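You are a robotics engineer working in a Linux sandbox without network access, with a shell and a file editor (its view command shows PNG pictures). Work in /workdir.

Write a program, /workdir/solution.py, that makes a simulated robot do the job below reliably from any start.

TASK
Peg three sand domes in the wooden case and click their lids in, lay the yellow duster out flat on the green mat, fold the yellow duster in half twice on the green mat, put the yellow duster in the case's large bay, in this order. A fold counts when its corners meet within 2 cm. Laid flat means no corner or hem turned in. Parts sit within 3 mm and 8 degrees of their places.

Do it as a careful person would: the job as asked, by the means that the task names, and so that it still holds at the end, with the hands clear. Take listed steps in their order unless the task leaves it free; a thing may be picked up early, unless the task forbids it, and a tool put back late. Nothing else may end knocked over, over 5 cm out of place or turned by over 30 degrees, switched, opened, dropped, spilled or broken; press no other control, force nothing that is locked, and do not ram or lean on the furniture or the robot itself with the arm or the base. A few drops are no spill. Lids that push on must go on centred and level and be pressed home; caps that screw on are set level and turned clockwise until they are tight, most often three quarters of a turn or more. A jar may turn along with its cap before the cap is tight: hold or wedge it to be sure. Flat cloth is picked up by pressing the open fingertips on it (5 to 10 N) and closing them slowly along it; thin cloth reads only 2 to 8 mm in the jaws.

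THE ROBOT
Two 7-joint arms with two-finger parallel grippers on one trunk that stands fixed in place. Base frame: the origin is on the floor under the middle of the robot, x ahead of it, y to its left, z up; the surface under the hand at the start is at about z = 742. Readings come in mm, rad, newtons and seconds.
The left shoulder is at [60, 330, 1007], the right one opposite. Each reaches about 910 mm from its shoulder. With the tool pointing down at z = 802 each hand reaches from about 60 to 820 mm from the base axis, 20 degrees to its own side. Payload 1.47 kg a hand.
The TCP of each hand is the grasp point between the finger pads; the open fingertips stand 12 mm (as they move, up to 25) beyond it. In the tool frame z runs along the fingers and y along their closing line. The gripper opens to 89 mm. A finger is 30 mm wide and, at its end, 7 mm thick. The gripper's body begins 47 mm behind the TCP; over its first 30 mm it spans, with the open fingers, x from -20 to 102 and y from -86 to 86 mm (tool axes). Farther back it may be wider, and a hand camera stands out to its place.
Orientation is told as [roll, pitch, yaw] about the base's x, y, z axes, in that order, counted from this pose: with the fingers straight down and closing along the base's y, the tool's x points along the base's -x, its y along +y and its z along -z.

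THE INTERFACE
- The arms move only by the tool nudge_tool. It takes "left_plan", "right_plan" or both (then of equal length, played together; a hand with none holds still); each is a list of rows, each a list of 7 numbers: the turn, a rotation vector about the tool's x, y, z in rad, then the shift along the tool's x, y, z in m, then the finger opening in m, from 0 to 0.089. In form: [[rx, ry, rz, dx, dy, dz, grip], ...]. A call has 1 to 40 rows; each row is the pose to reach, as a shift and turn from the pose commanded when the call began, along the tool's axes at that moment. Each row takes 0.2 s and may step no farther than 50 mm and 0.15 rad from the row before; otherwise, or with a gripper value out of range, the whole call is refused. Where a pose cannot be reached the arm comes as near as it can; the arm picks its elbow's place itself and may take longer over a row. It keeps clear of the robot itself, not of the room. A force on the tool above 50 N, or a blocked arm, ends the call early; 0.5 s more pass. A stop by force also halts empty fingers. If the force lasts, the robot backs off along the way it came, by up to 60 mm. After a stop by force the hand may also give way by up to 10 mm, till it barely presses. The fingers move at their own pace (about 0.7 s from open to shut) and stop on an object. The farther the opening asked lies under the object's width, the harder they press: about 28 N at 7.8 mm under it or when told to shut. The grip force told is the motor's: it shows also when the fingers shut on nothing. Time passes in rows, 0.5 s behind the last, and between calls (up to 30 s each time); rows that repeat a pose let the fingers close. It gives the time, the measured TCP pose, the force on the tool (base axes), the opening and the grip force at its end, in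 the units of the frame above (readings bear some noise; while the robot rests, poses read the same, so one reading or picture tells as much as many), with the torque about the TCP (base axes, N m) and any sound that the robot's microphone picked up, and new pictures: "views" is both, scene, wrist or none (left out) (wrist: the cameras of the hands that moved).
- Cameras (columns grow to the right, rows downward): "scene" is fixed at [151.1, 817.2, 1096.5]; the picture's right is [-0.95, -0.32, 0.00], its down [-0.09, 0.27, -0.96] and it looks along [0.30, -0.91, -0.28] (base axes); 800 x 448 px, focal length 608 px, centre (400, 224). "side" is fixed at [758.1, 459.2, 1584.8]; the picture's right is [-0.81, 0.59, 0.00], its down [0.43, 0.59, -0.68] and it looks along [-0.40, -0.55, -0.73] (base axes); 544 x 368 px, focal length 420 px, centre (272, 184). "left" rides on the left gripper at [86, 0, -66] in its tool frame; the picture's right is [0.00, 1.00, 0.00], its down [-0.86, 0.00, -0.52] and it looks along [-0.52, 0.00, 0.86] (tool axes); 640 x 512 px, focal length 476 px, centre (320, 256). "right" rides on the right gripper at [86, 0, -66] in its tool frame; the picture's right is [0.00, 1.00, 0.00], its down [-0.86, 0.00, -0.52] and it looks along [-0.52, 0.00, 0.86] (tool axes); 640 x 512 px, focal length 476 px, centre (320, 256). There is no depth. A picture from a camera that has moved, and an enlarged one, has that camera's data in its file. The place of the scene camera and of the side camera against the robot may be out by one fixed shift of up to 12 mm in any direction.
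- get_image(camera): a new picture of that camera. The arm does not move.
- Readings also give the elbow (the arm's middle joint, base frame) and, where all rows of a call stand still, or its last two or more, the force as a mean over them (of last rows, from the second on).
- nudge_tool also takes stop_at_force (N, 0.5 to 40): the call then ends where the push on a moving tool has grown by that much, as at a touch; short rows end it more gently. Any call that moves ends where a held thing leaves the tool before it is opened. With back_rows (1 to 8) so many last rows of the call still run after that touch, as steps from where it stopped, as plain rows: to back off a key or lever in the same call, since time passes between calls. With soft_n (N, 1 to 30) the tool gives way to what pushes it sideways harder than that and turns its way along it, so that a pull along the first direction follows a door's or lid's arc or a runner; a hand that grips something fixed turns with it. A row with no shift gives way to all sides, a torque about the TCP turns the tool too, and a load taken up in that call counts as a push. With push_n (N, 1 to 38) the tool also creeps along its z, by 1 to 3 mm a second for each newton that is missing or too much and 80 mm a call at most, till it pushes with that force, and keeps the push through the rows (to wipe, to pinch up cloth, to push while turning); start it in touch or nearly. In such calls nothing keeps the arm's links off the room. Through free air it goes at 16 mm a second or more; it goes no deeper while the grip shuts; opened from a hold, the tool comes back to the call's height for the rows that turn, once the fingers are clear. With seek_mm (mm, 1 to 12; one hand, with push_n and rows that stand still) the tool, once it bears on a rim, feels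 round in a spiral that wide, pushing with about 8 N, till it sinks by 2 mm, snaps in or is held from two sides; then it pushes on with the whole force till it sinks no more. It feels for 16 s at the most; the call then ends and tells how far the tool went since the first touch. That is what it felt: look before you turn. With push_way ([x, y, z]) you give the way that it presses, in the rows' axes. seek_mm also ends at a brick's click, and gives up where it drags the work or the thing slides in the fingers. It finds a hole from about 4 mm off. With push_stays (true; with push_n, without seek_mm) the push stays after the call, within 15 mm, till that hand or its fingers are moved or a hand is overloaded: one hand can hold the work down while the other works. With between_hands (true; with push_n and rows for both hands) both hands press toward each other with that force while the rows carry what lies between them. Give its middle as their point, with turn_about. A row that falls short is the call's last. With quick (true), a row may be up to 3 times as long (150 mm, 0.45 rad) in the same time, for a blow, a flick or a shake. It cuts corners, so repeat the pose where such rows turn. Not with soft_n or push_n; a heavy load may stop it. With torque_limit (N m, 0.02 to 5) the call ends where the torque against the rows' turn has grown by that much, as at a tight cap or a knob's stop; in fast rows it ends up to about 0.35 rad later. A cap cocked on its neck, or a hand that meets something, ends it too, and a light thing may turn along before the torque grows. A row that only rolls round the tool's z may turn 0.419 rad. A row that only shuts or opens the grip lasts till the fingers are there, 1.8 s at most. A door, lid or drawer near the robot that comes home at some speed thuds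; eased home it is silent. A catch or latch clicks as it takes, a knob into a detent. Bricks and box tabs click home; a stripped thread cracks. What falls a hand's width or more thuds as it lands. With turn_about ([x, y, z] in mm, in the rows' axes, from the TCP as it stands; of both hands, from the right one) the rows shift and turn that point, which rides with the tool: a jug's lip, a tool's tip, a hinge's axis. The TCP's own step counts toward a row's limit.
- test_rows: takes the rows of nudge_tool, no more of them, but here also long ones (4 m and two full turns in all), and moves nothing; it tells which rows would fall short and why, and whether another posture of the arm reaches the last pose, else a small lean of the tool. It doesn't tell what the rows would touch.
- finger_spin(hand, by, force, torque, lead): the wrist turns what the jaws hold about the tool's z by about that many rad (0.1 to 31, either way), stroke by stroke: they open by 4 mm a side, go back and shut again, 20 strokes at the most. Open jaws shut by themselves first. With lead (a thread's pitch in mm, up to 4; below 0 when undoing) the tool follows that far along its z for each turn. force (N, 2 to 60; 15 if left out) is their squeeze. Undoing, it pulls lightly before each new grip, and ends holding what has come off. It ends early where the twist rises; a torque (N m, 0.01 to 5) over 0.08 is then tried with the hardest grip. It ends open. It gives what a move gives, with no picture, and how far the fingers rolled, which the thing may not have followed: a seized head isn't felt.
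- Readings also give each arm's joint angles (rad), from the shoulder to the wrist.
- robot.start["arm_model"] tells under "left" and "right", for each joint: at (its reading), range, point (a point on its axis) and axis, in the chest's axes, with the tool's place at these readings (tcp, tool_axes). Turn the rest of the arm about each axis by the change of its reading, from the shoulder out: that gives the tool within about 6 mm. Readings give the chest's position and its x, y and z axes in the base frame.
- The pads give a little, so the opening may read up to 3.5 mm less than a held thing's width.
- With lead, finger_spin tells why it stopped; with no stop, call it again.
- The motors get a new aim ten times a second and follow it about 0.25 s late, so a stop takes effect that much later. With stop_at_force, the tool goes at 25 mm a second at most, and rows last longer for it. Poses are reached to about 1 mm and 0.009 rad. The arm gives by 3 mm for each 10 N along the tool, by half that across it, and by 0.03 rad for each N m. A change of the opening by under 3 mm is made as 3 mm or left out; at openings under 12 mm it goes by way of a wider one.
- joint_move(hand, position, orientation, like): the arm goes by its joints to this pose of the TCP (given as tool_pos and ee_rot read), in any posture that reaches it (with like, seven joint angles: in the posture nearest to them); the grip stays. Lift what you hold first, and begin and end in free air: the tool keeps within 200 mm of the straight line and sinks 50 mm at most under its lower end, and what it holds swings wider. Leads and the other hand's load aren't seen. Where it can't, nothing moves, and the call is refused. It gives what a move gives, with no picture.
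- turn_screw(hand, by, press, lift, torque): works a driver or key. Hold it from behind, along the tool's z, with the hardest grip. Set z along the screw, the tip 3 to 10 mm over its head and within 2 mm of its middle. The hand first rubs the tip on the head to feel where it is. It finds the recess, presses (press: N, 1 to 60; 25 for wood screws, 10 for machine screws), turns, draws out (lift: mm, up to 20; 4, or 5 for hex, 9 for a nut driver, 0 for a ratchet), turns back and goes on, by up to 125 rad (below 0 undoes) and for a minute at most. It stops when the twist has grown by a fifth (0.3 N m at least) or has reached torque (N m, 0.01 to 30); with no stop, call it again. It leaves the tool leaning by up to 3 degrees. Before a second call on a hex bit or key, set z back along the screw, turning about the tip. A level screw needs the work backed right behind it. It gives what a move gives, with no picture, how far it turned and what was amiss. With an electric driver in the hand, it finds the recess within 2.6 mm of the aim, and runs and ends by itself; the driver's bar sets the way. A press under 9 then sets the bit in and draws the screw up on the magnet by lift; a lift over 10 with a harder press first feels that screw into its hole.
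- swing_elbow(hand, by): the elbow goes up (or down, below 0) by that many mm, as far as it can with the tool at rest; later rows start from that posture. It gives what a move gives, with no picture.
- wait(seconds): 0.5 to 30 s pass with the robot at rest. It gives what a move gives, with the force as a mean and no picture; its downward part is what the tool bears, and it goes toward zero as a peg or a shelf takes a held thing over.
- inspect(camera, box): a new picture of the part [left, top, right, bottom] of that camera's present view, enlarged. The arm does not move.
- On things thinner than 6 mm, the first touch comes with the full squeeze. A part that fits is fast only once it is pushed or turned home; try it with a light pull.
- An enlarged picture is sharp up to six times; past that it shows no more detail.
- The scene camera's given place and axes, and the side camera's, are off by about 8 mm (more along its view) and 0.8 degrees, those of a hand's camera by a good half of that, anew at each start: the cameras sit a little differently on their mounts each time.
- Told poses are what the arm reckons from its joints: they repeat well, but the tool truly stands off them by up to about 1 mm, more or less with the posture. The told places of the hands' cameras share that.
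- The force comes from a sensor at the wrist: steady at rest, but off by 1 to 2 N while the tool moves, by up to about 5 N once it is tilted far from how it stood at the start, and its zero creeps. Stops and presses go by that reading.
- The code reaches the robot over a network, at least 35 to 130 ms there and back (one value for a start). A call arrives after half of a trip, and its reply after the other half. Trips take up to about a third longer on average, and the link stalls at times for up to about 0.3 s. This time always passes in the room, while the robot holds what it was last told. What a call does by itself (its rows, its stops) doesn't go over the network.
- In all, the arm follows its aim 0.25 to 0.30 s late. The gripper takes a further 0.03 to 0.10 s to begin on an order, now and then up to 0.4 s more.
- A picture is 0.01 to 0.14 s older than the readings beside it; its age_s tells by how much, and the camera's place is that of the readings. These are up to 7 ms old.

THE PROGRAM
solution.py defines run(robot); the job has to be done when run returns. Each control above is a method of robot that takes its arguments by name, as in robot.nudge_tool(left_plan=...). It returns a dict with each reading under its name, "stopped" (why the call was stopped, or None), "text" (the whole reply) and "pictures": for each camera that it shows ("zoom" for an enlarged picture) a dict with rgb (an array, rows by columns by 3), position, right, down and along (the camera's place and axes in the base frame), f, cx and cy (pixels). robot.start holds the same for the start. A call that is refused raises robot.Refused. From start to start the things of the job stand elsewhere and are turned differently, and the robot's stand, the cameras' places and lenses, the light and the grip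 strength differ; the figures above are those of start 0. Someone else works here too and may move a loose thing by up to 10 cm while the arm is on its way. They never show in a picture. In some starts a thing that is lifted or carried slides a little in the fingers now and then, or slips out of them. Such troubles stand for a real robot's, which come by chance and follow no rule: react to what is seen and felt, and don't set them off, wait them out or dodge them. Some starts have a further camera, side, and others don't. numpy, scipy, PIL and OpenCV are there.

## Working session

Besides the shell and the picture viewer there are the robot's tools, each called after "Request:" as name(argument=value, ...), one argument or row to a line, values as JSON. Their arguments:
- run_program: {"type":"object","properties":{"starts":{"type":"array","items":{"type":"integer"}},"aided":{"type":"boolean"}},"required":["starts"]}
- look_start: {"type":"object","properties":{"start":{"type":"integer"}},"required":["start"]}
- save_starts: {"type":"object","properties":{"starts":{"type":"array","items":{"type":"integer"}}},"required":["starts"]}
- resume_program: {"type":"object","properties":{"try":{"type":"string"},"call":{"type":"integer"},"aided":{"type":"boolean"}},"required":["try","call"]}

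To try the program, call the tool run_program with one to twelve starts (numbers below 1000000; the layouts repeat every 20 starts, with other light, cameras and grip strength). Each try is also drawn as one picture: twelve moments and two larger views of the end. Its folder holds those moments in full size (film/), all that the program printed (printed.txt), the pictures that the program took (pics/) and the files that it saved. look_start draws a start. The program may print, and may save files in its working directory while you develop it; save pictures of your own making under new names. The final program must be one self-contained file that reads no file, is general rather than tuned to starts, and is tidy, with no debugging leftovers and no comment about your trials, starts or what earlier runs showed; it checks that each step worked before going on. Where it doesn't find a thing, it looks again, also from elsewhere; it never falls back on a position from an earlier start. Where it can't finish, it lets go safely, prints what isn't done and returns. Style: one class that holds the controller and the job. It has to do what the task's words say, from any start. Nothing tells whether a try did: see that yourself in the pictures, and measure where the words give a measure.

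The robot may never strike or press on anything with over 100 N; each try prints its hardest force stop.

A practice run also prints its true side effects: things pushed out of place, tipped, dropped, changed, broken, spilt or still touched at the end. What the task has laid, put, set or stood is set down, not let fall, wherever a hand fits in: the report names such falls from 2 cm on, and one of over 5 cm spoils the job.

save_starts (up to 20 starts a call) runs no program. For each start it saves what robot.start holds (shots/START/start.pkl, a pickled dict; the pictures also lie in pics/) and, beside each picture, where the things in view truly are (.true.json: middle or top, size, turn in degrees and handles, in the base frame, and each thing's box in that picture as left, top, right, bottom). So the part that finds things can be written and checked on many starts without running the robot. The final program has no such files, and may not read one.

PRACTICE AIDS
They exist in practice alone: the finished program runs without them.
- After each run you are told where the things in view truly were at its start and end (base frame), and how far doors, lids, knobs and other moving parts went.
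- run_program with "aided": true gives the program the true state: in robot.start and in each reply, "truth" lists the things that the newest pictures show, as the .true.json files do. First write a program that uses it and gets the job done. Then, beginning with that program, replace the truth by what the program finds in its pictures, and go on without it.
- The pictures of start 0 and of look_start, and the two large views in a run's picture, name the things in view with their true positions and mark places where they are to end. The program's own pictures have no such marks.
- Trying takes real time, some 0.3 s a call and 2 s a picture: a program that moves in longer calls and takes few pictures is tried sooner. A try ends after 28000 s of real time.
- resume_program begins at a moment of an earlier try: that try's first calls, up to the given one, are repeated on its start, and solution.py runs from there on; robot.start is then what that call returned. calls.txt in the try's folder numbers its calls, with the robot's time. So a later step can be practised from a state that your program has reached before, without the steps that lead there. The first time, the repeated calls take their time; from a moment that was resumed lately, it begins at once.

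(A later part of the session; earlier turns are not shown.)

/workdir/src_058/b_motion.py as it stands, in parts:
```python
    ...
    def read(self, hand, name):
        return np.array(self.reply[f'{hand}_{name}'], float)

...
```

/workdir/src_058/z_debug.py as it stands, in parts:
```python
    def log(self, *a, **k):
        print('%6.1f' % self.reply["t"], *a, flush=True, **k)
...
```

```bash
cd /workdir; python3 - <<'E'
import json
for s in (170,172):
    T=[json.loads(l) for l in open(f'runs/060_start{s}/track.txt')]
    ts=[float(l.split()[0]) for l in open(f'runs/060_start{s}/log.txt') if 'fingers met' in l]
    for t in ts[:7]:
        r=min(T,key=lambda r:abs(r['t']-t)); print(s,t,r['left_tool_pos'],r['left_wrist_force'],r['left_wrist_torque'],r['left_width'],r['left_joint angles'])
    print(r['text'])
E
cat > tools/blunt.py <<'E'
import sys,re,ast,glob,numpy as np
for d in sys.argv[1:]:
    L=open(d+'/log.txt').read().split('\n'); out=[]
    for i,l in enumerate(L):
        if 'ROUND' in l and 'blunt' in l:
            b=ast.literal_eval(re.search(r"'blunt', (\[.*?\])",l).group(1)); a=int(re.search(r'area (\d+)',l).group(1))
            tr=[x for x in L[i-3:i] if 'TRUE corners' in x]
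            if a<99000 or not tr: continue
            c=np.array(ast.literal_eval(re.search(r'(\[\[.*?\]\])',tr[-1]).group(1))); dist=ast.literal_eval(tr[-1].split('dist ')[1])
            out.append('%s b%d z%s d%s'%(l.split()[0],max(b),(c[:,2]-742).tolist(),dist))
    print(d); print('\n'.join(out[::3]))
E
python3 tools/blunt.py runs/060_start167 runs/060_start177 runs/060_start174 | sed 's/, /,/g'
```

```text
170 237.5 [458.2, 288.7, 783.2] [0.1, -0.7, 0.4] [0.09, 0.02, 0.01] 22.4 [0.635, 0.14, -0.517, 2.515, 0.162, 0.494, -0.119]
170 257.7 [457.2, 288.9, 783.0] [-0.3, -0.3, 0.2] [0.05, -0.04, 0.02] 21.6 [0.859, 0.168, -0.735, 2.51, 0.255, 0.511, -0.188]
170 331.4 [457.3, 289.0, 783.2] [0.0, -0.9, 0.1] [0.14, 0.0, 0.01] 21.6 [0.295, 0.126, -0.19, 2.512, 0.072, 0.501, -0.049]
170 350.7 [457.4, 289.2, 783.2] [-0.3, -0.7, 0.2] [0.11, -0.06, 0.0] 22.4 [0.346, 0.129, -0.239, 2.508, 0.075, 0.508, -0.065]
170 370.4 [457.3, 288.7, 783.1] [0.0, -0.6, 0.4] [0.09, 0.0, 0.01] 22.4 [0.443, 0.131, -0.333, 2.512, 0.106, 0.503, -0.075]
170 390.6 [457.7, 288.7, 783.5] [0.2, -0.5, 0.3] [0.08, 0.02, 0.0] 22.4 [0.525, 0.136, -0.41, 2.506, 0.11, 0.511, -0.075]
170 411.0 [458.1, 288.8, 783.0] [-0.2, -0.3, 0.4] [0.05, -0.04, 0.0] 22.4 [0.661, 0.147, -0.545, 2.508, 0.188, 0.506, -0.14]
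["left joints allow a turn about the tool's z of: [2.967, -3.84]", "stopped in row 7 (left hand): the force on the tool changed by as much as was asked; the commanded pose now lies on the row's line, as far along as the tool got"]
172 341.0 [419.7, 287.8, 783.0] [0.9, -0.4, 0.6] [0.07, 0.14, -0.01] 22.4 [0.086, 0.024, 0.026, 2.641, 0.04, 0.473, -0.026]
172 361.6 [419.6, 288.5, 783.1] [0.5, -0.2, 0.6] [0.04, 0.09, -0.01] 21.6 [0.07, 0.023, 0.04, 2.644, 0.031, 0.469, -0.019]
172 382.6 [419.0, 288.9, 783.4] [0.9, -0.5, 0.5] [0.09, 0.14, 0.0] 21.6 [0.044, 0.017, 0.066, 2.653, 0.028, 0.459, -0.019]
172 402.8 [419.6, 288.1, 783.0] [0.8, -0.6, 0.8] [0.09, 0.11, 0.0] 21.6 [0.065, 0.024, 0.045, 2.642, 0.038, 0.471, -0.026]
172 423.9 [420.1, 289.0, 783.0] [0.5, -0.6, 1.1] [0.11, 0.07, -0.01] 22.4 [0.08, 0.024, 0.03, 2.641, 0.03, 0.473, -0.017]
172 445.1 [419.7, 288.1, 783.1] [0.3, -0.2, 0.7] [0.03, 0.04, 0.0] 21.6 [0.082, 0.026, 0.028, 2.637, 0.049, 0.48, -0.035]
172 466.1 [419.7, 288.2, 783.0] [0.1, -0.4, 0.8] [0.06, 0.0, -0.01] 21.6 [0.075, 0.026, 0.035, 2.639, 0.038, 0.476, -0.026]
["left joints allow a turn about the tool's z of: [2.967, -2.967]", "stopped in row 7 (left hand): the force on the tool changed by as much as was asked; the commanded pose now lies on the row's line, as far along as the tool got"]
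runs/060_start167
549.1 b22 z[7,3,1,2] d[282,308,314,330,463,408]
647.3 b23 z[7,3,5,5] d[285,306,307,327,452,413]
724.2 b26 z[9,3,6,1] d[278,307,305,320,458,395]
764.9 b22 z[8,2,6,3] d[283,300,314,334,460,407]
844.8 b24 z[8,3,3,1] d[281,305,309,333,459,408]
954.2 b17 z[1,12,1,4] d[294,311,313,336,456,431]
999.8 b15 z[1,19,1,5] d[299,323,314,332,459,438]
1067.1 b14 z[1,19,1,4] d[297,322,316,331,457,438]
1134.7 b19 z[1,21,5,1] d[296,305,292,332,434,432]
1178.8 b11 z[1,21,1,1] d[299,319,306,333,451,438]
1245.7 b13 z[1,21,1,3] d[299,321,312,331,457,436]
runs/060_start177
846.7 b13 z[2,1,1,3] d[299,320,311,332,459,433]
886.1 b17 z[2,1,1,3] d[299,321,314,330,461,432]
943.4 b14 z[2,1,1,2] d[298,321,312,327,461,429]
983.1 b12 z[2,1,1,3] d[301,317,315,336,463,434]
1054.7 b14 z[3,1,1,2] d[299,322,309,331,459,432]
1166.0 b19 z[1,9,6,1] d[295,312,306,333,455,426]
1207.6 b6 z[1,11,4,1] d[311,323,314,339,459,452]
runs/060_start174
954.4 b17 z[1,7,13,6] d[272,301,303,314,442,398]
1000.9 b12 z[1,24,11,8] d[290,318,308,331,453,428]
1076.5 b11 z[3,23,10,9] d[288,313,300,329,447,423]
1142.2 b17 z[1,15,5,9] d[288,312,302,329,460,409]
1191.4 b16 z[1,21,5,9] d[286,320,312,333,461,423]
```

```bash
cd /workdir; wc -l src/*.py; cat tools/build.sh; cat src/f_job.py; cat src/a_head.py; cat src/b_job.py
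```

```text
   154 src/a_head.py
    27 src/a_solid.py
     3 src/b_job.py
   295 src/b_motion.py
   114 src/c_fit.py
   143 src/c_vision.py
   198 src/d_0survey.py
   348 src/d_1parts.py
   517 src/e_cloth.py
   361 src/e_fold.py
    21 src/f_job.py
    22 src/x_cloth.py
    88 src/x_flip.py
    26 src/x_fold.py
    11 src/x_full.py
    52 src/x_grip.py
    18 src/x_parts.py
    25 src/x_parts2.py
    47 src/x_pinch.py
    22 src/x_res.py
    13 src/x_run.py
     8 src/x_scoop.py
     7 src/x_stroke.py
    42 src/x_survey.py
    12 src/x_swing.py
    31 src/x_touch.py
     2 src/y_state.py
    74 src/z_debug.py
  2681 total
#!/bin/bash
# build.sh experiment-file
cd /workdir/src; cat a_head.py a_solid.py b_job.py b_motion.py c_vision.py c_fit.py $(ls d_*.py 2>/dev/null) $(ls e_*.py) f_job.py z_debug.py y_state.py $1 x_run.py > ../solution.py; python3 -c "import ast;ast.parse(open('/workdir/solution.py').read())"
grep -oE "^    def \w+" ../solution.py | sort | uniq -d | sed 's/^/DUPLICATE/'

    # ------------------------------------------------------------------ the job

    def work(self):
        """Takes the steps in their order, as far as they succeed, and ends with the hands clear."""
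        steps = [('find the mat and the case', self.survey),
                 ('peg the domes', lambda: self.fit_parts(DOME, self.pegged, self.peg_dome)),
                 ('click the lids in', lambda: self.fit_parts(LID, self.lidded, self.click_lid)),
                 ('flatten, fold and stow the duster', self.put_duster_away)]
        for k, (_, step) in enumerate(steps):
            try:
                self.log('STEP', _)  #dbg
                step()
            except Trouble as trouble:
                print(f'Not done: {"; ".join(name for name, _ in steps[k:])} ({trouble}).')
                break
        else:
            print('Done: the domes are pegged, their lids are in, and the folded duster lies in the large bay.')
        if self.near_x is not None:
            with suppress(Trouble):
                self.travel({h: self.rest_pose(h) for h in HANDS}, 860)
"""Pegs three domes in the case, clicks their lids in, then flattens, folds and stows the duster.

Lengths are in mm and angles in rad, in the base frame. A hand's attitude is (yaw, lean x, lean y):
the fingers point from straight down towards (lean x, lean y) by that vector's length.
"""
import itertools
from contextlib import suppress
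import json, time  #dbg
from types import SimpleNamespace

import cv2
import numpy as np
from PIL import Image  #dbg
from scipy.optimize import least_squares
from scipy.spatial.distance import cdist
from scipy.spatial.transform import Rotation

HANDS = ('left', 'right')
SIGN = {'left': 1, 'right': -1}
OTHER = {'left': 'right', 'right': 'left'}
TIME_LIMIT = 2700
TABLE = 742.0
DOWN = np.diag([-1.0, 1.0, -1.0])
UP = np.array([0.0, 0.0, 1.0])
CAMERA, CAMERA_TILT = np.array([86.0, 0.0, -66.0]), 0.544
FINGERTIP = np.array([0.0, 0.0, 25.0])
PAD = 29.0
UPPER_ARM, FOREARM = 297.7, 351.2
# Balls that enclose a hand (tool axes), and the radii of those along its arm from the wrist back.
HAND_BALLS = np.array([[0, 0, 5, 22], [0, 0, -60, 48], [80, 0, -70, 34], [0, 0, -125, 48], [0, 0, -190, 50],
                       [0, 0, -247, 62]], float)
RADII = np.r_[HAND_BALLS[:, 3], 75, 60, 65, 90, 65]
HAND_EDGES = np.array([[102, 28, -47], [102, -28, -47], [104, 0, -80], [-20, 62, -47], [-20, -62, -47],
                       [20, 62, -47], [20, -62, -47], [-45, 0, -95]], float)
# Points on a finger: across it, outward from its pad, and back from its tip.
FINGER = np.array([(x, y, z) for x in np.linspace(-14.5, 14.5, 7) for y, z in (
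    (0, 0), (3.5, 0), (7, 0), (7, 4), (7, 8), (7, 12), (12, 17), (12, 21), (20, 26), (20, 34), (20, 45),
    (0, 6), (0, 12), (0, 18), (0, 24))])
LEANS = np.array([v for v in itertools.product(np.arange(-20, 21) * 0.05, repeat=2) if np.hypot(*v) < 1.03])

GRID = 50.0
CASE_HALF, BOARD_HALF = np.array([152.0, 115.0]), np.array([100.0, 55.0])
CASE_FLOOR, CASE_TOP, BOARD_TOP, PEG_TOP = TABLE + 6, TABLE + 24, TABLE + 8, TABLE + 13.3
BAY_OFFSET, BAY_HALF, PEG_OFFSET, PEG_BAY_HALF = 37.0, 109.0, -112.2, 33.8
CARRY_HEIGHT = TABLE + 96
PEG_ROW = (-68.5, 0.0, 68.5)
DUSTER = np.array([312.0, 330.0])
SIDE = DUSTER.mean()
# The first fold's upper layer is laid this much ahead, since it is the inner one in the second and so gains length.
LEAD = 5.0


class Trouble(Exception):
    """A step did not go as planned."""


class Slipped(Trouble):
    """What a hand held has left it."""


def unit(v):
    v = np.asarray(v, float)
    return v / np.maximum(np.linalg.norm(v, axis=-1, keepdims=True), 1e-9)


def norm(v):
    return np.linalg.norm(v, axis=-1)


def wrap(angle, period=2 * np.pi):
    return (angle + period / 2) % period - period / 2


def heading(angle):
    return np.array([np.cos(angle), np.sin(angle)])


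def bearing(v):
    return np.arctan2(v[..., 1], v[..., 0])


def perp(v):
    return np.array([-v[1], v[0]])


def cross(a, b):
    return a[..., 0] * b[..., 1] - a[..., 1] * b[..., 0]


def at(xy, z):
    return np.array([xy[0], xy[1], z], float)


def local(xy, pose):
    """Places in the axes of a pose (x, y, angle) on the table."""
    ahead = heading(pose[2])
    return (np.asarray(xy)[..., :2] - pose[:2]) @ np.stack([ahead, perp(ahead)], 1)


def placed(xy, pose):
    ahead = heading(pose[2])
    return pose[:2] + np.asarray(xy) @ np.stack([ahead, perp(ahead)])


def outside(*beyond):
    """The distance from a block, given how far a point lies beyond each pair of its faces; negative within."""
    beyond = np.stack(np.broadcast_arrays(*beyond), -1)
    return norm(np.maximum(beyond, 0)) + np.minimum(beyond.max(-1), 0)


def tip_length(opening):
    """How far the fingertips stand beyond the TCP."""
    return FINGERTIP[2] - 13 * (opening / 89) ** 2.5


def finger_points(opening):
    return np.concatenate([FINGER * [1, side, -1] + [0, side * opening / 2, tip_length(opening)] for side in (1, -1)])


def axes_of(attitude):
    """The tool's axes (columns) for one attitude or an array of them."""
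    o = np.asarray(attitude, float)
    zero = np.zeros_like(o[..., 0])
    lean = Rotation.from_rotvec(np.stack([o[..., 2], -o[..., 1], zero], -1))
    return (lean * Rotation.from_rotvec(np.stack([zero, zero, o[..., 0]], -1))).as_matrix() @ DOWN


def attitude_of(axes, yaw_near):
    lean = unit(axes[:2, 2]) * np.arccos(np.clip(-axes[2, 2], -1, 1))
    upright = Rotation.from_rotvec([-lean[1], lean[0], 0]).as_matrix() @ axes
    return np.array([yaw_near + wrap(bearing(-upright[:2, 0]) - yaw_near), *lean])


def angle_between(axes_a, axes_b):
    return Rotation.from_matrix(axes_a.T @ axes_b).magnitude()


def project(pic, points):
    d = np.asarray(points, float) - pic['position']
    depth = np.maximum(d @ pic['along'], 1e-3)
    return np.stack([pic['cx'] + pic['f'] * (d @ pic['right']) / depth,
                     pic['cy'] + pic['f'] * (d @ pic['down']) / depth], -1)


def rays(pic, pixels):
    uv = np.asarray(pixels, float)
    return pic['along'] + ((uv[..., :1] - pic['cx']) * pic['right'] + (uv[..., 1:] - pic['cy']) * pic['down']) / pic['f']


def on_plane(pic, pixels, z):
    d = rays(pic, pixels)
    return pic['position'] + d * (z - pic['position'][2]) / d[..., 2:]


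class Job:
    """The controller of both arms and the job that it does."""
```

```bash
cd /workdir; cat src/e_fold.py
```

```text
    # ------------------------------------------------------------------ the duster: folding and stowing

    @staticmethod
    def corner_of(outline, guess, onward, outward, within=(55, 55)):
        """The corner of an outline near guess that points these two ways; None if it has none there."""
        points = (outline - guess) @ np.stack([onward, outward], 1)
        points = points[(abs(points) < within).all(1)]
        if len(points) < 15:
            return None
        back = points[points.sum(1).argmax()] - points
        edges = [points[(back[:, 1 - k] > 10) & (back[:, 1 - k] < 38) & (back[:, k] < 9), k] for k in (0, 1)]
        return guess + np.percentile(edges[0], 80) * onward + np.percentile(edges[1], 80) * outward if min(map(len, edges)) > 3 else None

    def outline_seen(self, hand):
        """Where a hand's camera sees the duster border on the mat, taking it to lie flat."""
        pic = self.picture(hand)
        mask = self.duster_mask(pic)
        if mask is None:
            return np.zeros((0, 2))
        red, _, _ = self.tints(pic)
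        beside_mat = cv2.dilate(((red < 0.15) & (mask == 0)).astype(np.uint8), np.ones((9, 9), np.uint8))
        pixels = np.concatenate(cv2.findContours(mask, cv2.RETR_EXTERNAL, cv2.CHAIN_APPROX_NONE)[0])[:, 0]
        pixels = pixels[(pixels > 1).all(1) & (pixels < np.array(mask.shape[::-1]) - 2).all(1) & (beside_mat[pixels[:, 1], pixels[:, 0]] > 0)]
        return on_plane(pic, pixels, TABLE + 2)[:, :2]

    def hem_of(self, square, way, leftward=(-1, 1)):
        """The side of the duster that faces this way, with each hand's corner of it."""
        k = int(np.argmax((square.corners + np.roll(square.corners, -1, 0)) @ way))
        ends = np.roll(square.corners, -k, 0)[:2]
        inward = perp(unit(ends[1] - ends[0]))
        hem = SimpleNamespace(inward=inward, across=perp(inward) * np.sign(perp(inward) @ leftward),
                              length=square.sides[1 - k % 2::2].mean(), corners={})
        for h, end in zip(HANDS, sorted(ends, key=lambda end: -end @ hem.across)):
            corner = self.corner_of(square.line, end, -inward, SIGN[h] * hem.across)
            hem.corners[h] = end if corner is None else corner
        hem.breadth = norm(hem.corners['left'] - hem.corners['right'])
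        return hem

    def pose_at(self, hand, point, attitude, opening=0):
        """The pose, or array of poses, with the holding end of the fingertips at point, and no part of them lower."""
        axes, end = axes_of(attitude), self.end[hand]
        rise = PAD / 2 * (abs(axes[..., 2, :1]) + end * axes[..., 2, :1]) + (opening / 2 + 7) * abs(axes[..., 2, 1:2])
        return SimpleNamespace(place=point - axes @ [end * PAD / 2, 0, tip_length(opening)] + UP * rise, attitude=attitude)

    def facing(self, hand, place, way, bias=0.0):
        """The yaw that turns the fingertips' holding ends this way, or the nearest that the wrist allows."""
        easy = self.easy_yaw(hand, place)
        return easy + np.clip(bias + wrap(bearing(-self.end[hand] * way) - easy - bias), -2.75, 2.75)

    def astride(self, hand, corner, into, depth, bias):
        """The pose with a fingertip on either side of a corner, as nearly upright as the arm allows."""
        yaw, opening = self.facing(hand, corner, into, bias), min(2 * depth + 26, 88)
        attitudes = np.c_[np.full(17, yaw), np.outer(np.linspace(0.08, 0.76, 17), self.end[hand] * heading(yaw))]
        places = self.pose_at(hand, at(corner + into * depth, TABLE), attitudes, opening).place
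        fingers = places[:, None] + finger_points(opening) @ axes_of(attitudes).transpose(0, 2, 1)
        lack = self.misfit(hand, places, attitudes) + 50 * (self.ground(fingers, 4) > np.maximum(fingers[..., 2], TABLE)).any(1)
        k = np.argmin(lack + np.arange(17))
        self.log('astride', hand, np.round(attitudes[k], 2), round(lack[k]))  #dbg
        if lack[k] > 12:
            raise Trouble('a corner is out of reach')
        return SimpleNamespace(place=places[k], attitude=attitudes[k], opening=opening)

    def leanings(self, hand, points, yaw, lean, level=False):
        """The attitudes nearest to a lean in which a hand passes through points, their costs, and the arm at
        each point. Level, both fingertips stay at one height."""
        leans = np.outer(np.arange(-16, 17) * 0.05, heading(yaw)) if level else LEANS[::2]
        attitudes = np.c_[np.full(len(leans), yaw), leans]
        poses = self.pose_at(hand, np.tile(points, (len(attitudes), 1)), np.repeat(attitudes, len(points), 0))
        lack = self.misfit(hand, poses.place, poses.attitude).reshape(len(attitudes), -1).max(1)
        cost = ((leans - lean) ** 2).sum(1) + lack / 15 + 3 * (lack > 15)
        best = np.argsort(cost)[:150]
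        return attitudes[best], cost[best], [self.arm(hand, poses.place[best * len(points) + k], attitudes[best]).balls for k in range(len(points))]

    def stance(self, points, yaws, lean=0.0, level=False):
        """The poses in which both hands pass through their points, leaning apart as nearly so much as they can,
        clear of each other and the room."""
        across = unit((points['left'][-1] - points['right'][-1])[:2])
        (left, left_cost, left_arms), (right, right_cost, right_arms) = (
            self.leanings(h, points[h], yaws[h], -SIGN[h] * across * lean, level) for h in HANDS)
        gap = np.min(list(map(self.gaps_between, left_arms, right_arms)), 0)
        cost = left_cost[:, None] + right_cost + np.maximum(18 - gap, 0) / 20 + 3 * (gap < 0)
        i, k = np.unravel_index(cost.argmin(), cost.shape)
        self.log('stance cost %.2f gap %.0f' % (cost[i, k], gap[i, k]), np.round([left[i], right[k]], 2).tolist())  #dbg
        if cost[i, k] > 3:
            raise Trouble('the duster is out of reach')
        return {h: [self.pose_at(h, point, attitude) for point in points[h]] for h, attitude in zip(HANDS, (left[i], right[k]))}

    @staticmethod
    def abreast(corners, inward, insets, stations):
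        """Both hands' points, each inset from its corner, at stations given as (how far inward, how high)."""
        across = unit(corners['left'] - corners['right'])
        return {h: np.array([at(corners[h] - SIGN[h] * across * inset + inward * u, z) for u, z in stations])
                for h, inset in zip(HANDS, insets)}

    def carry_cloth(self, ways, **options):
        self.play({h: [(pose.place, pose.attitude, None) for pose in way] for h, way in ways.items()}, **options)
        if not all(self.holds(h) for h in ways):
            raise Trouble('the duster slipped')

    def first_fold(self, square):
        """Hangs the duster by its left hem, lays its lower half out to the right and brings that hem back over it,
        aiming at the corners that the hands see there."""
        hem, held, self.end = self.hem_of(square, np.array([0, 1.0])), 16, dict.fromkeys(HANDS, 0)
        spots = {h: self.spot(hem.corners[h] + hem.inward * held - SIGN[h] * hem.across * 30, bearing(hem.inward),
                              -SIGN[h] * hem.across, neat=True) for h in HANDS}
        inward, across = np.array([0, -1.0]), np.array([-1.0, 0])
        origin = np.array([self.near_x + 35, self.left_y - 45])
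        start = {'left': origin, 'right': origin - across * hem.breadth}
        half, hang = hem.length / 2, TABLE + hem.length - 60
        route = [[(-10, hang - 120), (-75, hang + 12)], [(-75, hang + 2), (20, hang - 16), (80, hang - 32)],
                 [(145, hang - 75), (half + 30, TABLE + half - 50), (half - 30, TABLE + 0.58 * half)], [(held + 60, TABLE + 48)]]

        def stance(corners, inward, stations, level=False, extra=0.0):
            insets = [spots[h].opening + 10 + extra for h in HANDS]
            return self.stance(self.abreast(corners, inward, insets, stations),
                               {h: self.yaw_along(h, corners[h], inward, 2 * np.pi) for h in HANDS}, level=level)

        def corners_from(stations):
            self.carry_cloth(stance(start, inward, stations), step=30, hold=1)
            seen = {h: self.corner_of(self.outline_seen(h), start[h] + inward * 30, -inward, SIGN[h] * across, (95, 60)) for h in HANDS}
            self.log('corners', np.round(origin), round(hem.breadth), {h: c if c is None else np.round(c).tolist() for h, c in seen.items()})  #dbg
            self.true_corners('look')  #dbg
            return seen if all(corner is not None for corner in seen.values()) else None

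        taking = stance(hem.corners, hem.inward, [(held, TABLE)], True, -20)
        legs = [stance(start, inward, stations) for stations in route]
        self.pinch(spots, {h: [self.pose_at(h, at(spots[h].xy, TABLE), taking[h][0].attitude, spots[h].opening)]
                           + [leg[h][-1] for leg in legs] for h in HANDS}, tries=2)
        for _ in range(2):
            for stations, hold in zip(route, (3, 0, 0)):
                self.carry_cloth(stance(start, inward, stations), step=30, hold=hold)
            goal = corners_from(route[-1]) or corners_from([(held + 22, TABLE + 48)])
            if goal:
                line = goal['left'] - goal['right']
                if abs(norm(line) - hem.breadth) < 15 and abs(line @ inward) < 55 and (goal['left'] - origin) @ inward < 85:
                    break
            self.log('RELAY')  #dbg
        else:
            raise Trouble('the lower corners do not lie out')
        goal = {h: corner - LEAD * across for h, corner in goal.items()}
        self.carry_cloth(stance(goal, perp(unit(line)), [(held + 2, TABLE + 28), (held - 3, TABLE + 23)], True, (norm(line) - hem.breadth) / 2),
                         step=14, hold=1)
        self.say('end', HANDS)  #dbg
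        self.true_corners('end')  #dbg
        self.release(spots)
        self.true_corners('released'); self.gaps('released')  #dbg

    def finish_fold(self, size, allowed):
        """Looks at a fold and irons out its rucks; gives its outline if the corners meet."""
        for attempt in range(3):
            square = self.folded(self.find_duster(), size, 2.5 * allowed)
            if attempt == 2 or not self.smooth(square):
                break
        if square.off > allowed:
            raise Trouble("the duster's corners do not meet")
        return square

    def layer_left(self, hand):
        """Whether a corner still lies on the mat under the fingertips that were to lift it."""
        pic, axes = self.picture(hand), self.tool_axes(hand)
        red, blue, _ = self.tints(pic)
        under = on_plane(pic, project(pic, self.fingertip(hand) + axes[:, 0] * PAD / 2), TABLE)
        beside = np.stack(np.meshgrid(np.arange(1, 13.0), np.r_[-14:-4.0, 5:15.0], [0], indexing='ij'), -1)[:, :, 0]
        pixels = project(pic, under + beside @ axes.T * [1, 1, 0]).astype(np.float32)
        yellow = cv2.remap(((blue < -0.33) & (red > 0.25)).astype(np.float32), pixels, None, cv2.INTER_LINEAR)
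        self.log('layer left', round(yellow[:, :10].mean(), 2), round(yellow[:, 10:].mean(), 2), self.read(hand, 'width')); self.true_corners('checked')  #dbg
        return yellow.mean() > 0.35 or min(yellow[:, :10].mean(), yellow[:, 10:].mean()) > 0.1

    def take_corners(self, hem, legs, depths, turn=0.0):
        """Squeezes all layers of a hem's corners up between the fingers, one hand after the other, standing so that
        they can follow these legs and turn outward by so much. A hand that misses a layer takes a deeper bite."""
        into = {h: unit(hem.inward - SIGN[h] * hem.across) for h in HANDS}
        self.park('right')
        for h, least in zip(HANDS, depths):
            corner = hem.corners[h]
            for depth in least + np.array([0, 6, 12]):
                way = [self.astride(h, corner, into[h], depth, -SIGN[h] * turn / 2)]
                if h == 'left':
                    other = self.astride('right', hem.corners['right'], into['right'], depths[1], turn / 2)
                    way.append(self.making_way(h, corner + into[h] * (depth + 14) - hem.across * 10, way[0].attitude[0], other))
                self.hover({h: way[0].opening}, {h: way + [leg[h][-1] for leg in legs]}, 35)
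                seen = self.corner_of(self.outline_seen(h), corner, -hem.inward, SIGN[h] * hem.across, (40, 40)) if depth == least else None
                self.log('corner', h, depth, np.round(corner), None if seen is None else np.round(seen))  #dbg
                if seen is not None:
                    for pose in way:
                        pose.place = pose.place + at(seen - corner, 0)
                    corner = seen
                self.gather({h: way[0]}, {h: way[0].opening}, {h: at(into[h], 0) / 4}, 8)
                self.true_corners('pinched')  #dbg
                caught = self.read(h, 'width') > 1.5
                if caught and h == 'left':
                    self.shift([h], at(into[h] * 9, 18), step=12, hold=1)
                    caught = not self.layer_left(h)
                if caught:
                    break
                self.log('MISS astride', h, self.read(h, 'width'))  #dbg
                self.play({h: [(way[0].place + UP * 20, None, None), (None, None, 30)]}, step=12, hold=1)
            else:
                raise Trouble('a corner was missed')
            if way[1:]:
                self.carry_cloth({h: way[1:]})
        return self.read('left', 'width')

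    def check_layers(self, width):
        """Makes sure that the left hand, which holds the open corner, has kept the width of all its layers."""
        if self.read('left', 'width') < min(width - 0.45, 2.7):
            raise Trouble('a layer slipped')

    def making_way(self, hand, xy, yaw, pose):
        """How a hand that holds the duster just over xy leans away, to leave the other hand room at pose."""
        point, other = at(xy, TABLE + 20), OTHER[hand]
        attitudes, costs, (arms,) = self.leanings(hand, point[None], yaw, unit(pose.place[:2] - xy) * 0.3)
        gaps = self.gaps_between(arms, self.arm(other, pose.place[None], pose.attitude[None]).balls)[:, 0]
        k = np.argmin(costs + np.maximum(24 - gaps, 0) / 30)
        self.log('way', np.round(attitudes[k], 2), round(gaps[k]))  #dbg
        return self.pose_at(hand, point, attitudes[k])

    def set_free(self, hands, hem, stroke):
        """Opens hands, draws them outward over their corners by stroke, and lifts them."""
        self.say('end', hands)  #dbg
        self.true_corners('end')  #dbg
        self.play({h: [(self.place[h] + UP * 13 * abs(axes_of(self.attitude[h])[2, 1]), None, 26)] for h in hands}, hold=3)
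        ways = {h: [self.place[h] + at((SIGN[h] * hem.across - hem.inward / 4) * stroke, z) for z in (0, 45)] for h in hands}
        for k, step in enumerate((12, 25)):
            self.play({h: [(*self.free_pose(h, ways[h][k], self.attitude[h]), None)] for h in hands}, step=step)
        self.true_corners('freed'); self.gaps('freed'); self.zoom(hands[0], at(hem.corners['left'], TABLE), 60)  #dbg

    def second_fold(self, square):
        """Lifts the near end over onto the far one, aiming at the corners that the left hand sees there. The hands
        lean apart and turn outward by half a turn, so that the corners point onward again. The left hand lets go
        a little beyond its corner, and the right one draws the upper half back into line."""
        hem, far = (self.hem_of(square, np.array([way, 0.0])) for way in (-1, 1))
        held, slack, self.end = 31, 0.0, {'left': -1, 'right': 1}
        half, arm = hem.length / 2, hem.length / 2 - held
        route = [(-half - 0.8 * arm, 0.45 * arm, 36, 0.2, 0.45), (-half - 0.35 * arm, 0.8 * arm, 40, 0.45, 0.7),
                 (-half + 0.15 * arm, 0.85 * arm, 45, 0.7, 0.9), (-58, 0.5 * arm, 48, 1, 0.9), (-held, 18, 44, 1, 0.9)]

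        def stance(u, height, inset, turned, lean):
            points = self.abreast(far.corners, hem.inward, inset + slack + np.array([-1, 1]) * (21 + slack) * turned ** 2, [(u, TABLE + height)])
            yaws = {h: self.facing(h, points[h][0], heading(bearing(hem.inward) + SIGN[h] * np.pi * (turned - 0.25)),
                                   SIGN[h] * np.pi * (turned - 0.5)) for h in HANDS}
            return self.stance(points, yaws, lean)

        width = self.take_corners(hem, [stance(*station) for station in route], (26, 22), np.pi)
        for station in route:
            if station is route[-1]:
                self.find_again(far, self.outline_seen('left'))
            self.carry_cloth(stance(*station), step=25, hold=1)
            pull = (self.read('right', 'wrist_force') - self.read('left', 'wrist_force'))[:2] @ hem.across / 2
            self.log('pull', round(pull, 1), round(slack, 1), [float(self.read(h, 'width')) for h in HANDS])  #dbg
            slack += 0.6 * max(pull - 2.5, 0)
        self.check_layers(width)
        self.set_free(['left'], far, 38)
        point = at(far.corners['right'] + far.inward * (held + 2) + far.across * 53, TABLE + 28)
        self.carry_cloth({'right': [self.pose_at('right', point, self.attitude['right'])]}, step=12, hold=1)
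        self.set_free(['right'], far, 35)

    def find_again(self, hem, outline):
        """Moves a hem's corners to where an outline shows them; one that it does not show moves with the other."""
        seen = {h: self.corner_of(outline, hem.corners[h], -hem.inward, SIGN[h] * hem.across, (45, 35)) for h in HANDS}
        shifts = {h: seen[h] - hem.corners[h] for h in HANDS if seen[h] is not None}
        self.log('far', {h: np.round(c).tolist() for h, c in hem.corners.items()}, {h: np.round(s).tolist() for h, s in shifts.items()})  #dbg
        for h in HANDS:
            hem.corners[h] = hem.corners[h] + shifts.get(h, sum(shifts.values()))

    def slide(self, square):
        """Slides the folded duster to the side of the large bay."""
        inward, goal = self.hem_of(square, np.array([-1.0, 0])).inward, placed([BAY_OFFSET, -CASE_HALF[1] - 146], self.case)
        far = self.shoulder['left'][0] + np.sqrt(max(675 ** 2 - (self.shoulder['left'][1] - goal[1] - SIDE / 4) ** 2, 0))
        goal[0] = max(min(goal[0], far - SIDE / 4), self.near_x + 65)
        yaw, self.end = self.yaw_along('right', goal, inward, np.pi / 2), {'right': 0}
        start, end = (self.pose_at('right', point, self.leanings('right', point[None], yaw + turn, 0.0, True)[0][0], 80)
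                      for point, turn in ((at(square.centre, TABLE), 0), (at(goal, TABLE), wrap(self.case[2] - bearing(inward)))))
        self.press_on('right', [start, end], 80)
        self.play({'right': [(self.place['right'] + end.place - start.place, end.attitude, None)]}, step=11, hold=1, push_n=4)
        self.say('slid', ['right'])  #dbg
        self.lift(['right'], 50)

    def iron_corners(self, square):
        """Irons the twice folded duster's far side: along it to the right, and out to its left corner."""
        hem = self.hem_of(square, np.array([1.0, 0]))
        self.iron(hem.corners['right'] + hem.inward * 22, -hem.across, 0.06, 76)
        self.iron(hem.corners['left'], hem.across - hem.inward, 0.07, 62)

    def iron_in_bay(self, square):
        """Irons out the ridge that the left hand has left at the open corner."""
        hem = self.hem_of(square, np.array([1.0, 0]))
        self.iron(hem.corners['left'] - hem.across * 24, -hem.inward, 0.07, 62)

    def stow(self, square):
        """Takes the folded duster by both ends of its open side and draws it over the rim into the large bay."""
        ahead = heading(self.case[2])
        hem, held, self.end = self.hem_of(square, perp(ahead), ahead), 34, dict.fromkeys(HANDS, -1)
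        bay = SimpleNamespace(inward=-perp(ahead), across=ahead, corners={
            h: placed([BAY_OFFSET + 8 + SIGN[h] * hem.breadth / 2, hem.length / 2 - 4], self.case) for h in HANDS})

        def stance(side, stations):
            points = self.abreast(side.corners, side.inward, (46, 43), stations)
            return self.stance(points, {h: self.facing(h, points[h][-1], side.inward - SIGN[h] * side.across) for h in HANDS}, 0.2)

        height = TABLE + 65
        legs = [stance(hem, [(held - 6, TABLE + 45)]), stance(bay, [(hem.length + 45, height)]), stance(bay, [(held + 55, height)]),
                stance(bay, [(held + 12, CASE_FLOOR + 36), (held, CASE_FLOOR + 18)])]
        width = self.take_corners(hem, legs, (self.mode['bite'], 29))
        for leg in legs:
            self.carry_cloth(leg, step=14)
            self.say('leg', HANDS); self.true_corners('leg')  #dbg
        self.check_layers(width)
        self.set_free(HANDS, bay, 8)

    def folded(self, shape, size, allowed):
        """The folded duster's outline, with the mm by which it is off a rectangle of this size (along x, along y).
        Layers that do not meet would make it larger, lopsided or ragged."""
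        square = shape and self.square_of(shape)
        if square is None:
            raise Trouble('the duster is not folded square')
        over = np.roll(square.sides, -square.corners.sum(1).argmax()) - np.tile(size, 2) - [LEAD, 0, 0, 0]
        square.off = max(square.wavy, square.blunt.max(), square.skew / 2, abs(over[:2] - over[2:]).max(), abs(over - 3).max() - 1)
        self.log('FOLDED', self.tag, 'off %.1f' % square.off, np.round(size), 'over', np.round(over).tolist(), 'wavy', round(square.wavy), 'blunt', np.round(square.blunt).tolist(), 'skew', round(square.skew), 'rucks', len(square.rucks)); self.gaps(self.tag)  #dbg
        if self.truth and self.tag in ('fold1', 'fold2', 'bay', 'bay0'): [self.zoom(HANDS[self.tag[:3] != 'bay'], at(c, TABLE), 45) for c in square.corners if norm(np.array(self.thing('yellow duster')['own_corners'])[:, :2] - c).min() < 40]  #dbg
        if square.off > allowed:
            raise Trouble("the duster's corners do not meet")
        return square

    def duster_in_bay(self, size, allowed):
        square = self.folded(self.look_in_case(), size, allowed)
        self.log('in bay', np.round((local(square.line, self.case) - [BAY_OFFSET, 0]).min(0)), np.round((local(square.line, self.case) - [BAY_OFFSET, 0]).max(0)))  #dbg
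        if abs(local(square.line, self.case) - [BAY_OFFSET, 0]).max() > BAY_HALF + 5:
            raise Trouble('the duster hangs over the rim of the bay')
        return square

    def put_duster_away(self):
        """Lays the duster flat, folds it twice and stows it; where a step goes wrong, it begins anew."""
        likely = []
        while True:
            square = self.flatten(likely)
            likely = [(unit([way, 1]), 0.7) for way in (-0.8, 0.8)]
            size = DUSTER[::1 if self.hem_of(square, np.array([0, 1.0])).breadth < SIDE else -1]
            try:
                self.log('FLAT'); self.tag = 'fold1'  #dbg
                self.first_fold(square)
                square = self.finish_fold(size / [1, 2], self.mode['allow'][0])
                self.tag = 'raw'  #dbg
                self.second_fold(square)
                likely = []
                self.look_over()
                self.slide(self.folded(self.find_duster(), size / 2, 40))
                self.tag = 'slid'  #dbg
                self.iron_corners(self.folded(self.find_duster(), size / 2, 40))
                self.tag = 'fold2'  #dbg
                square = self.folded(self.find_duster(), size / 2, self.mode['allow'][1])
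                self.tag = 'bay0'  #dbg
                self.stow(square)
                self.iron_in_bay(self.duster_in_bay(size / 2, 40))
                self.tag = 'bay'  #dbg
                self.duster_in_bay(size / 2, self.mode['allow'][2])
                return
            except Trouble as trouble:
                self.log('TROUBLE!', trouble)  #dbg
                self.let_go()
```

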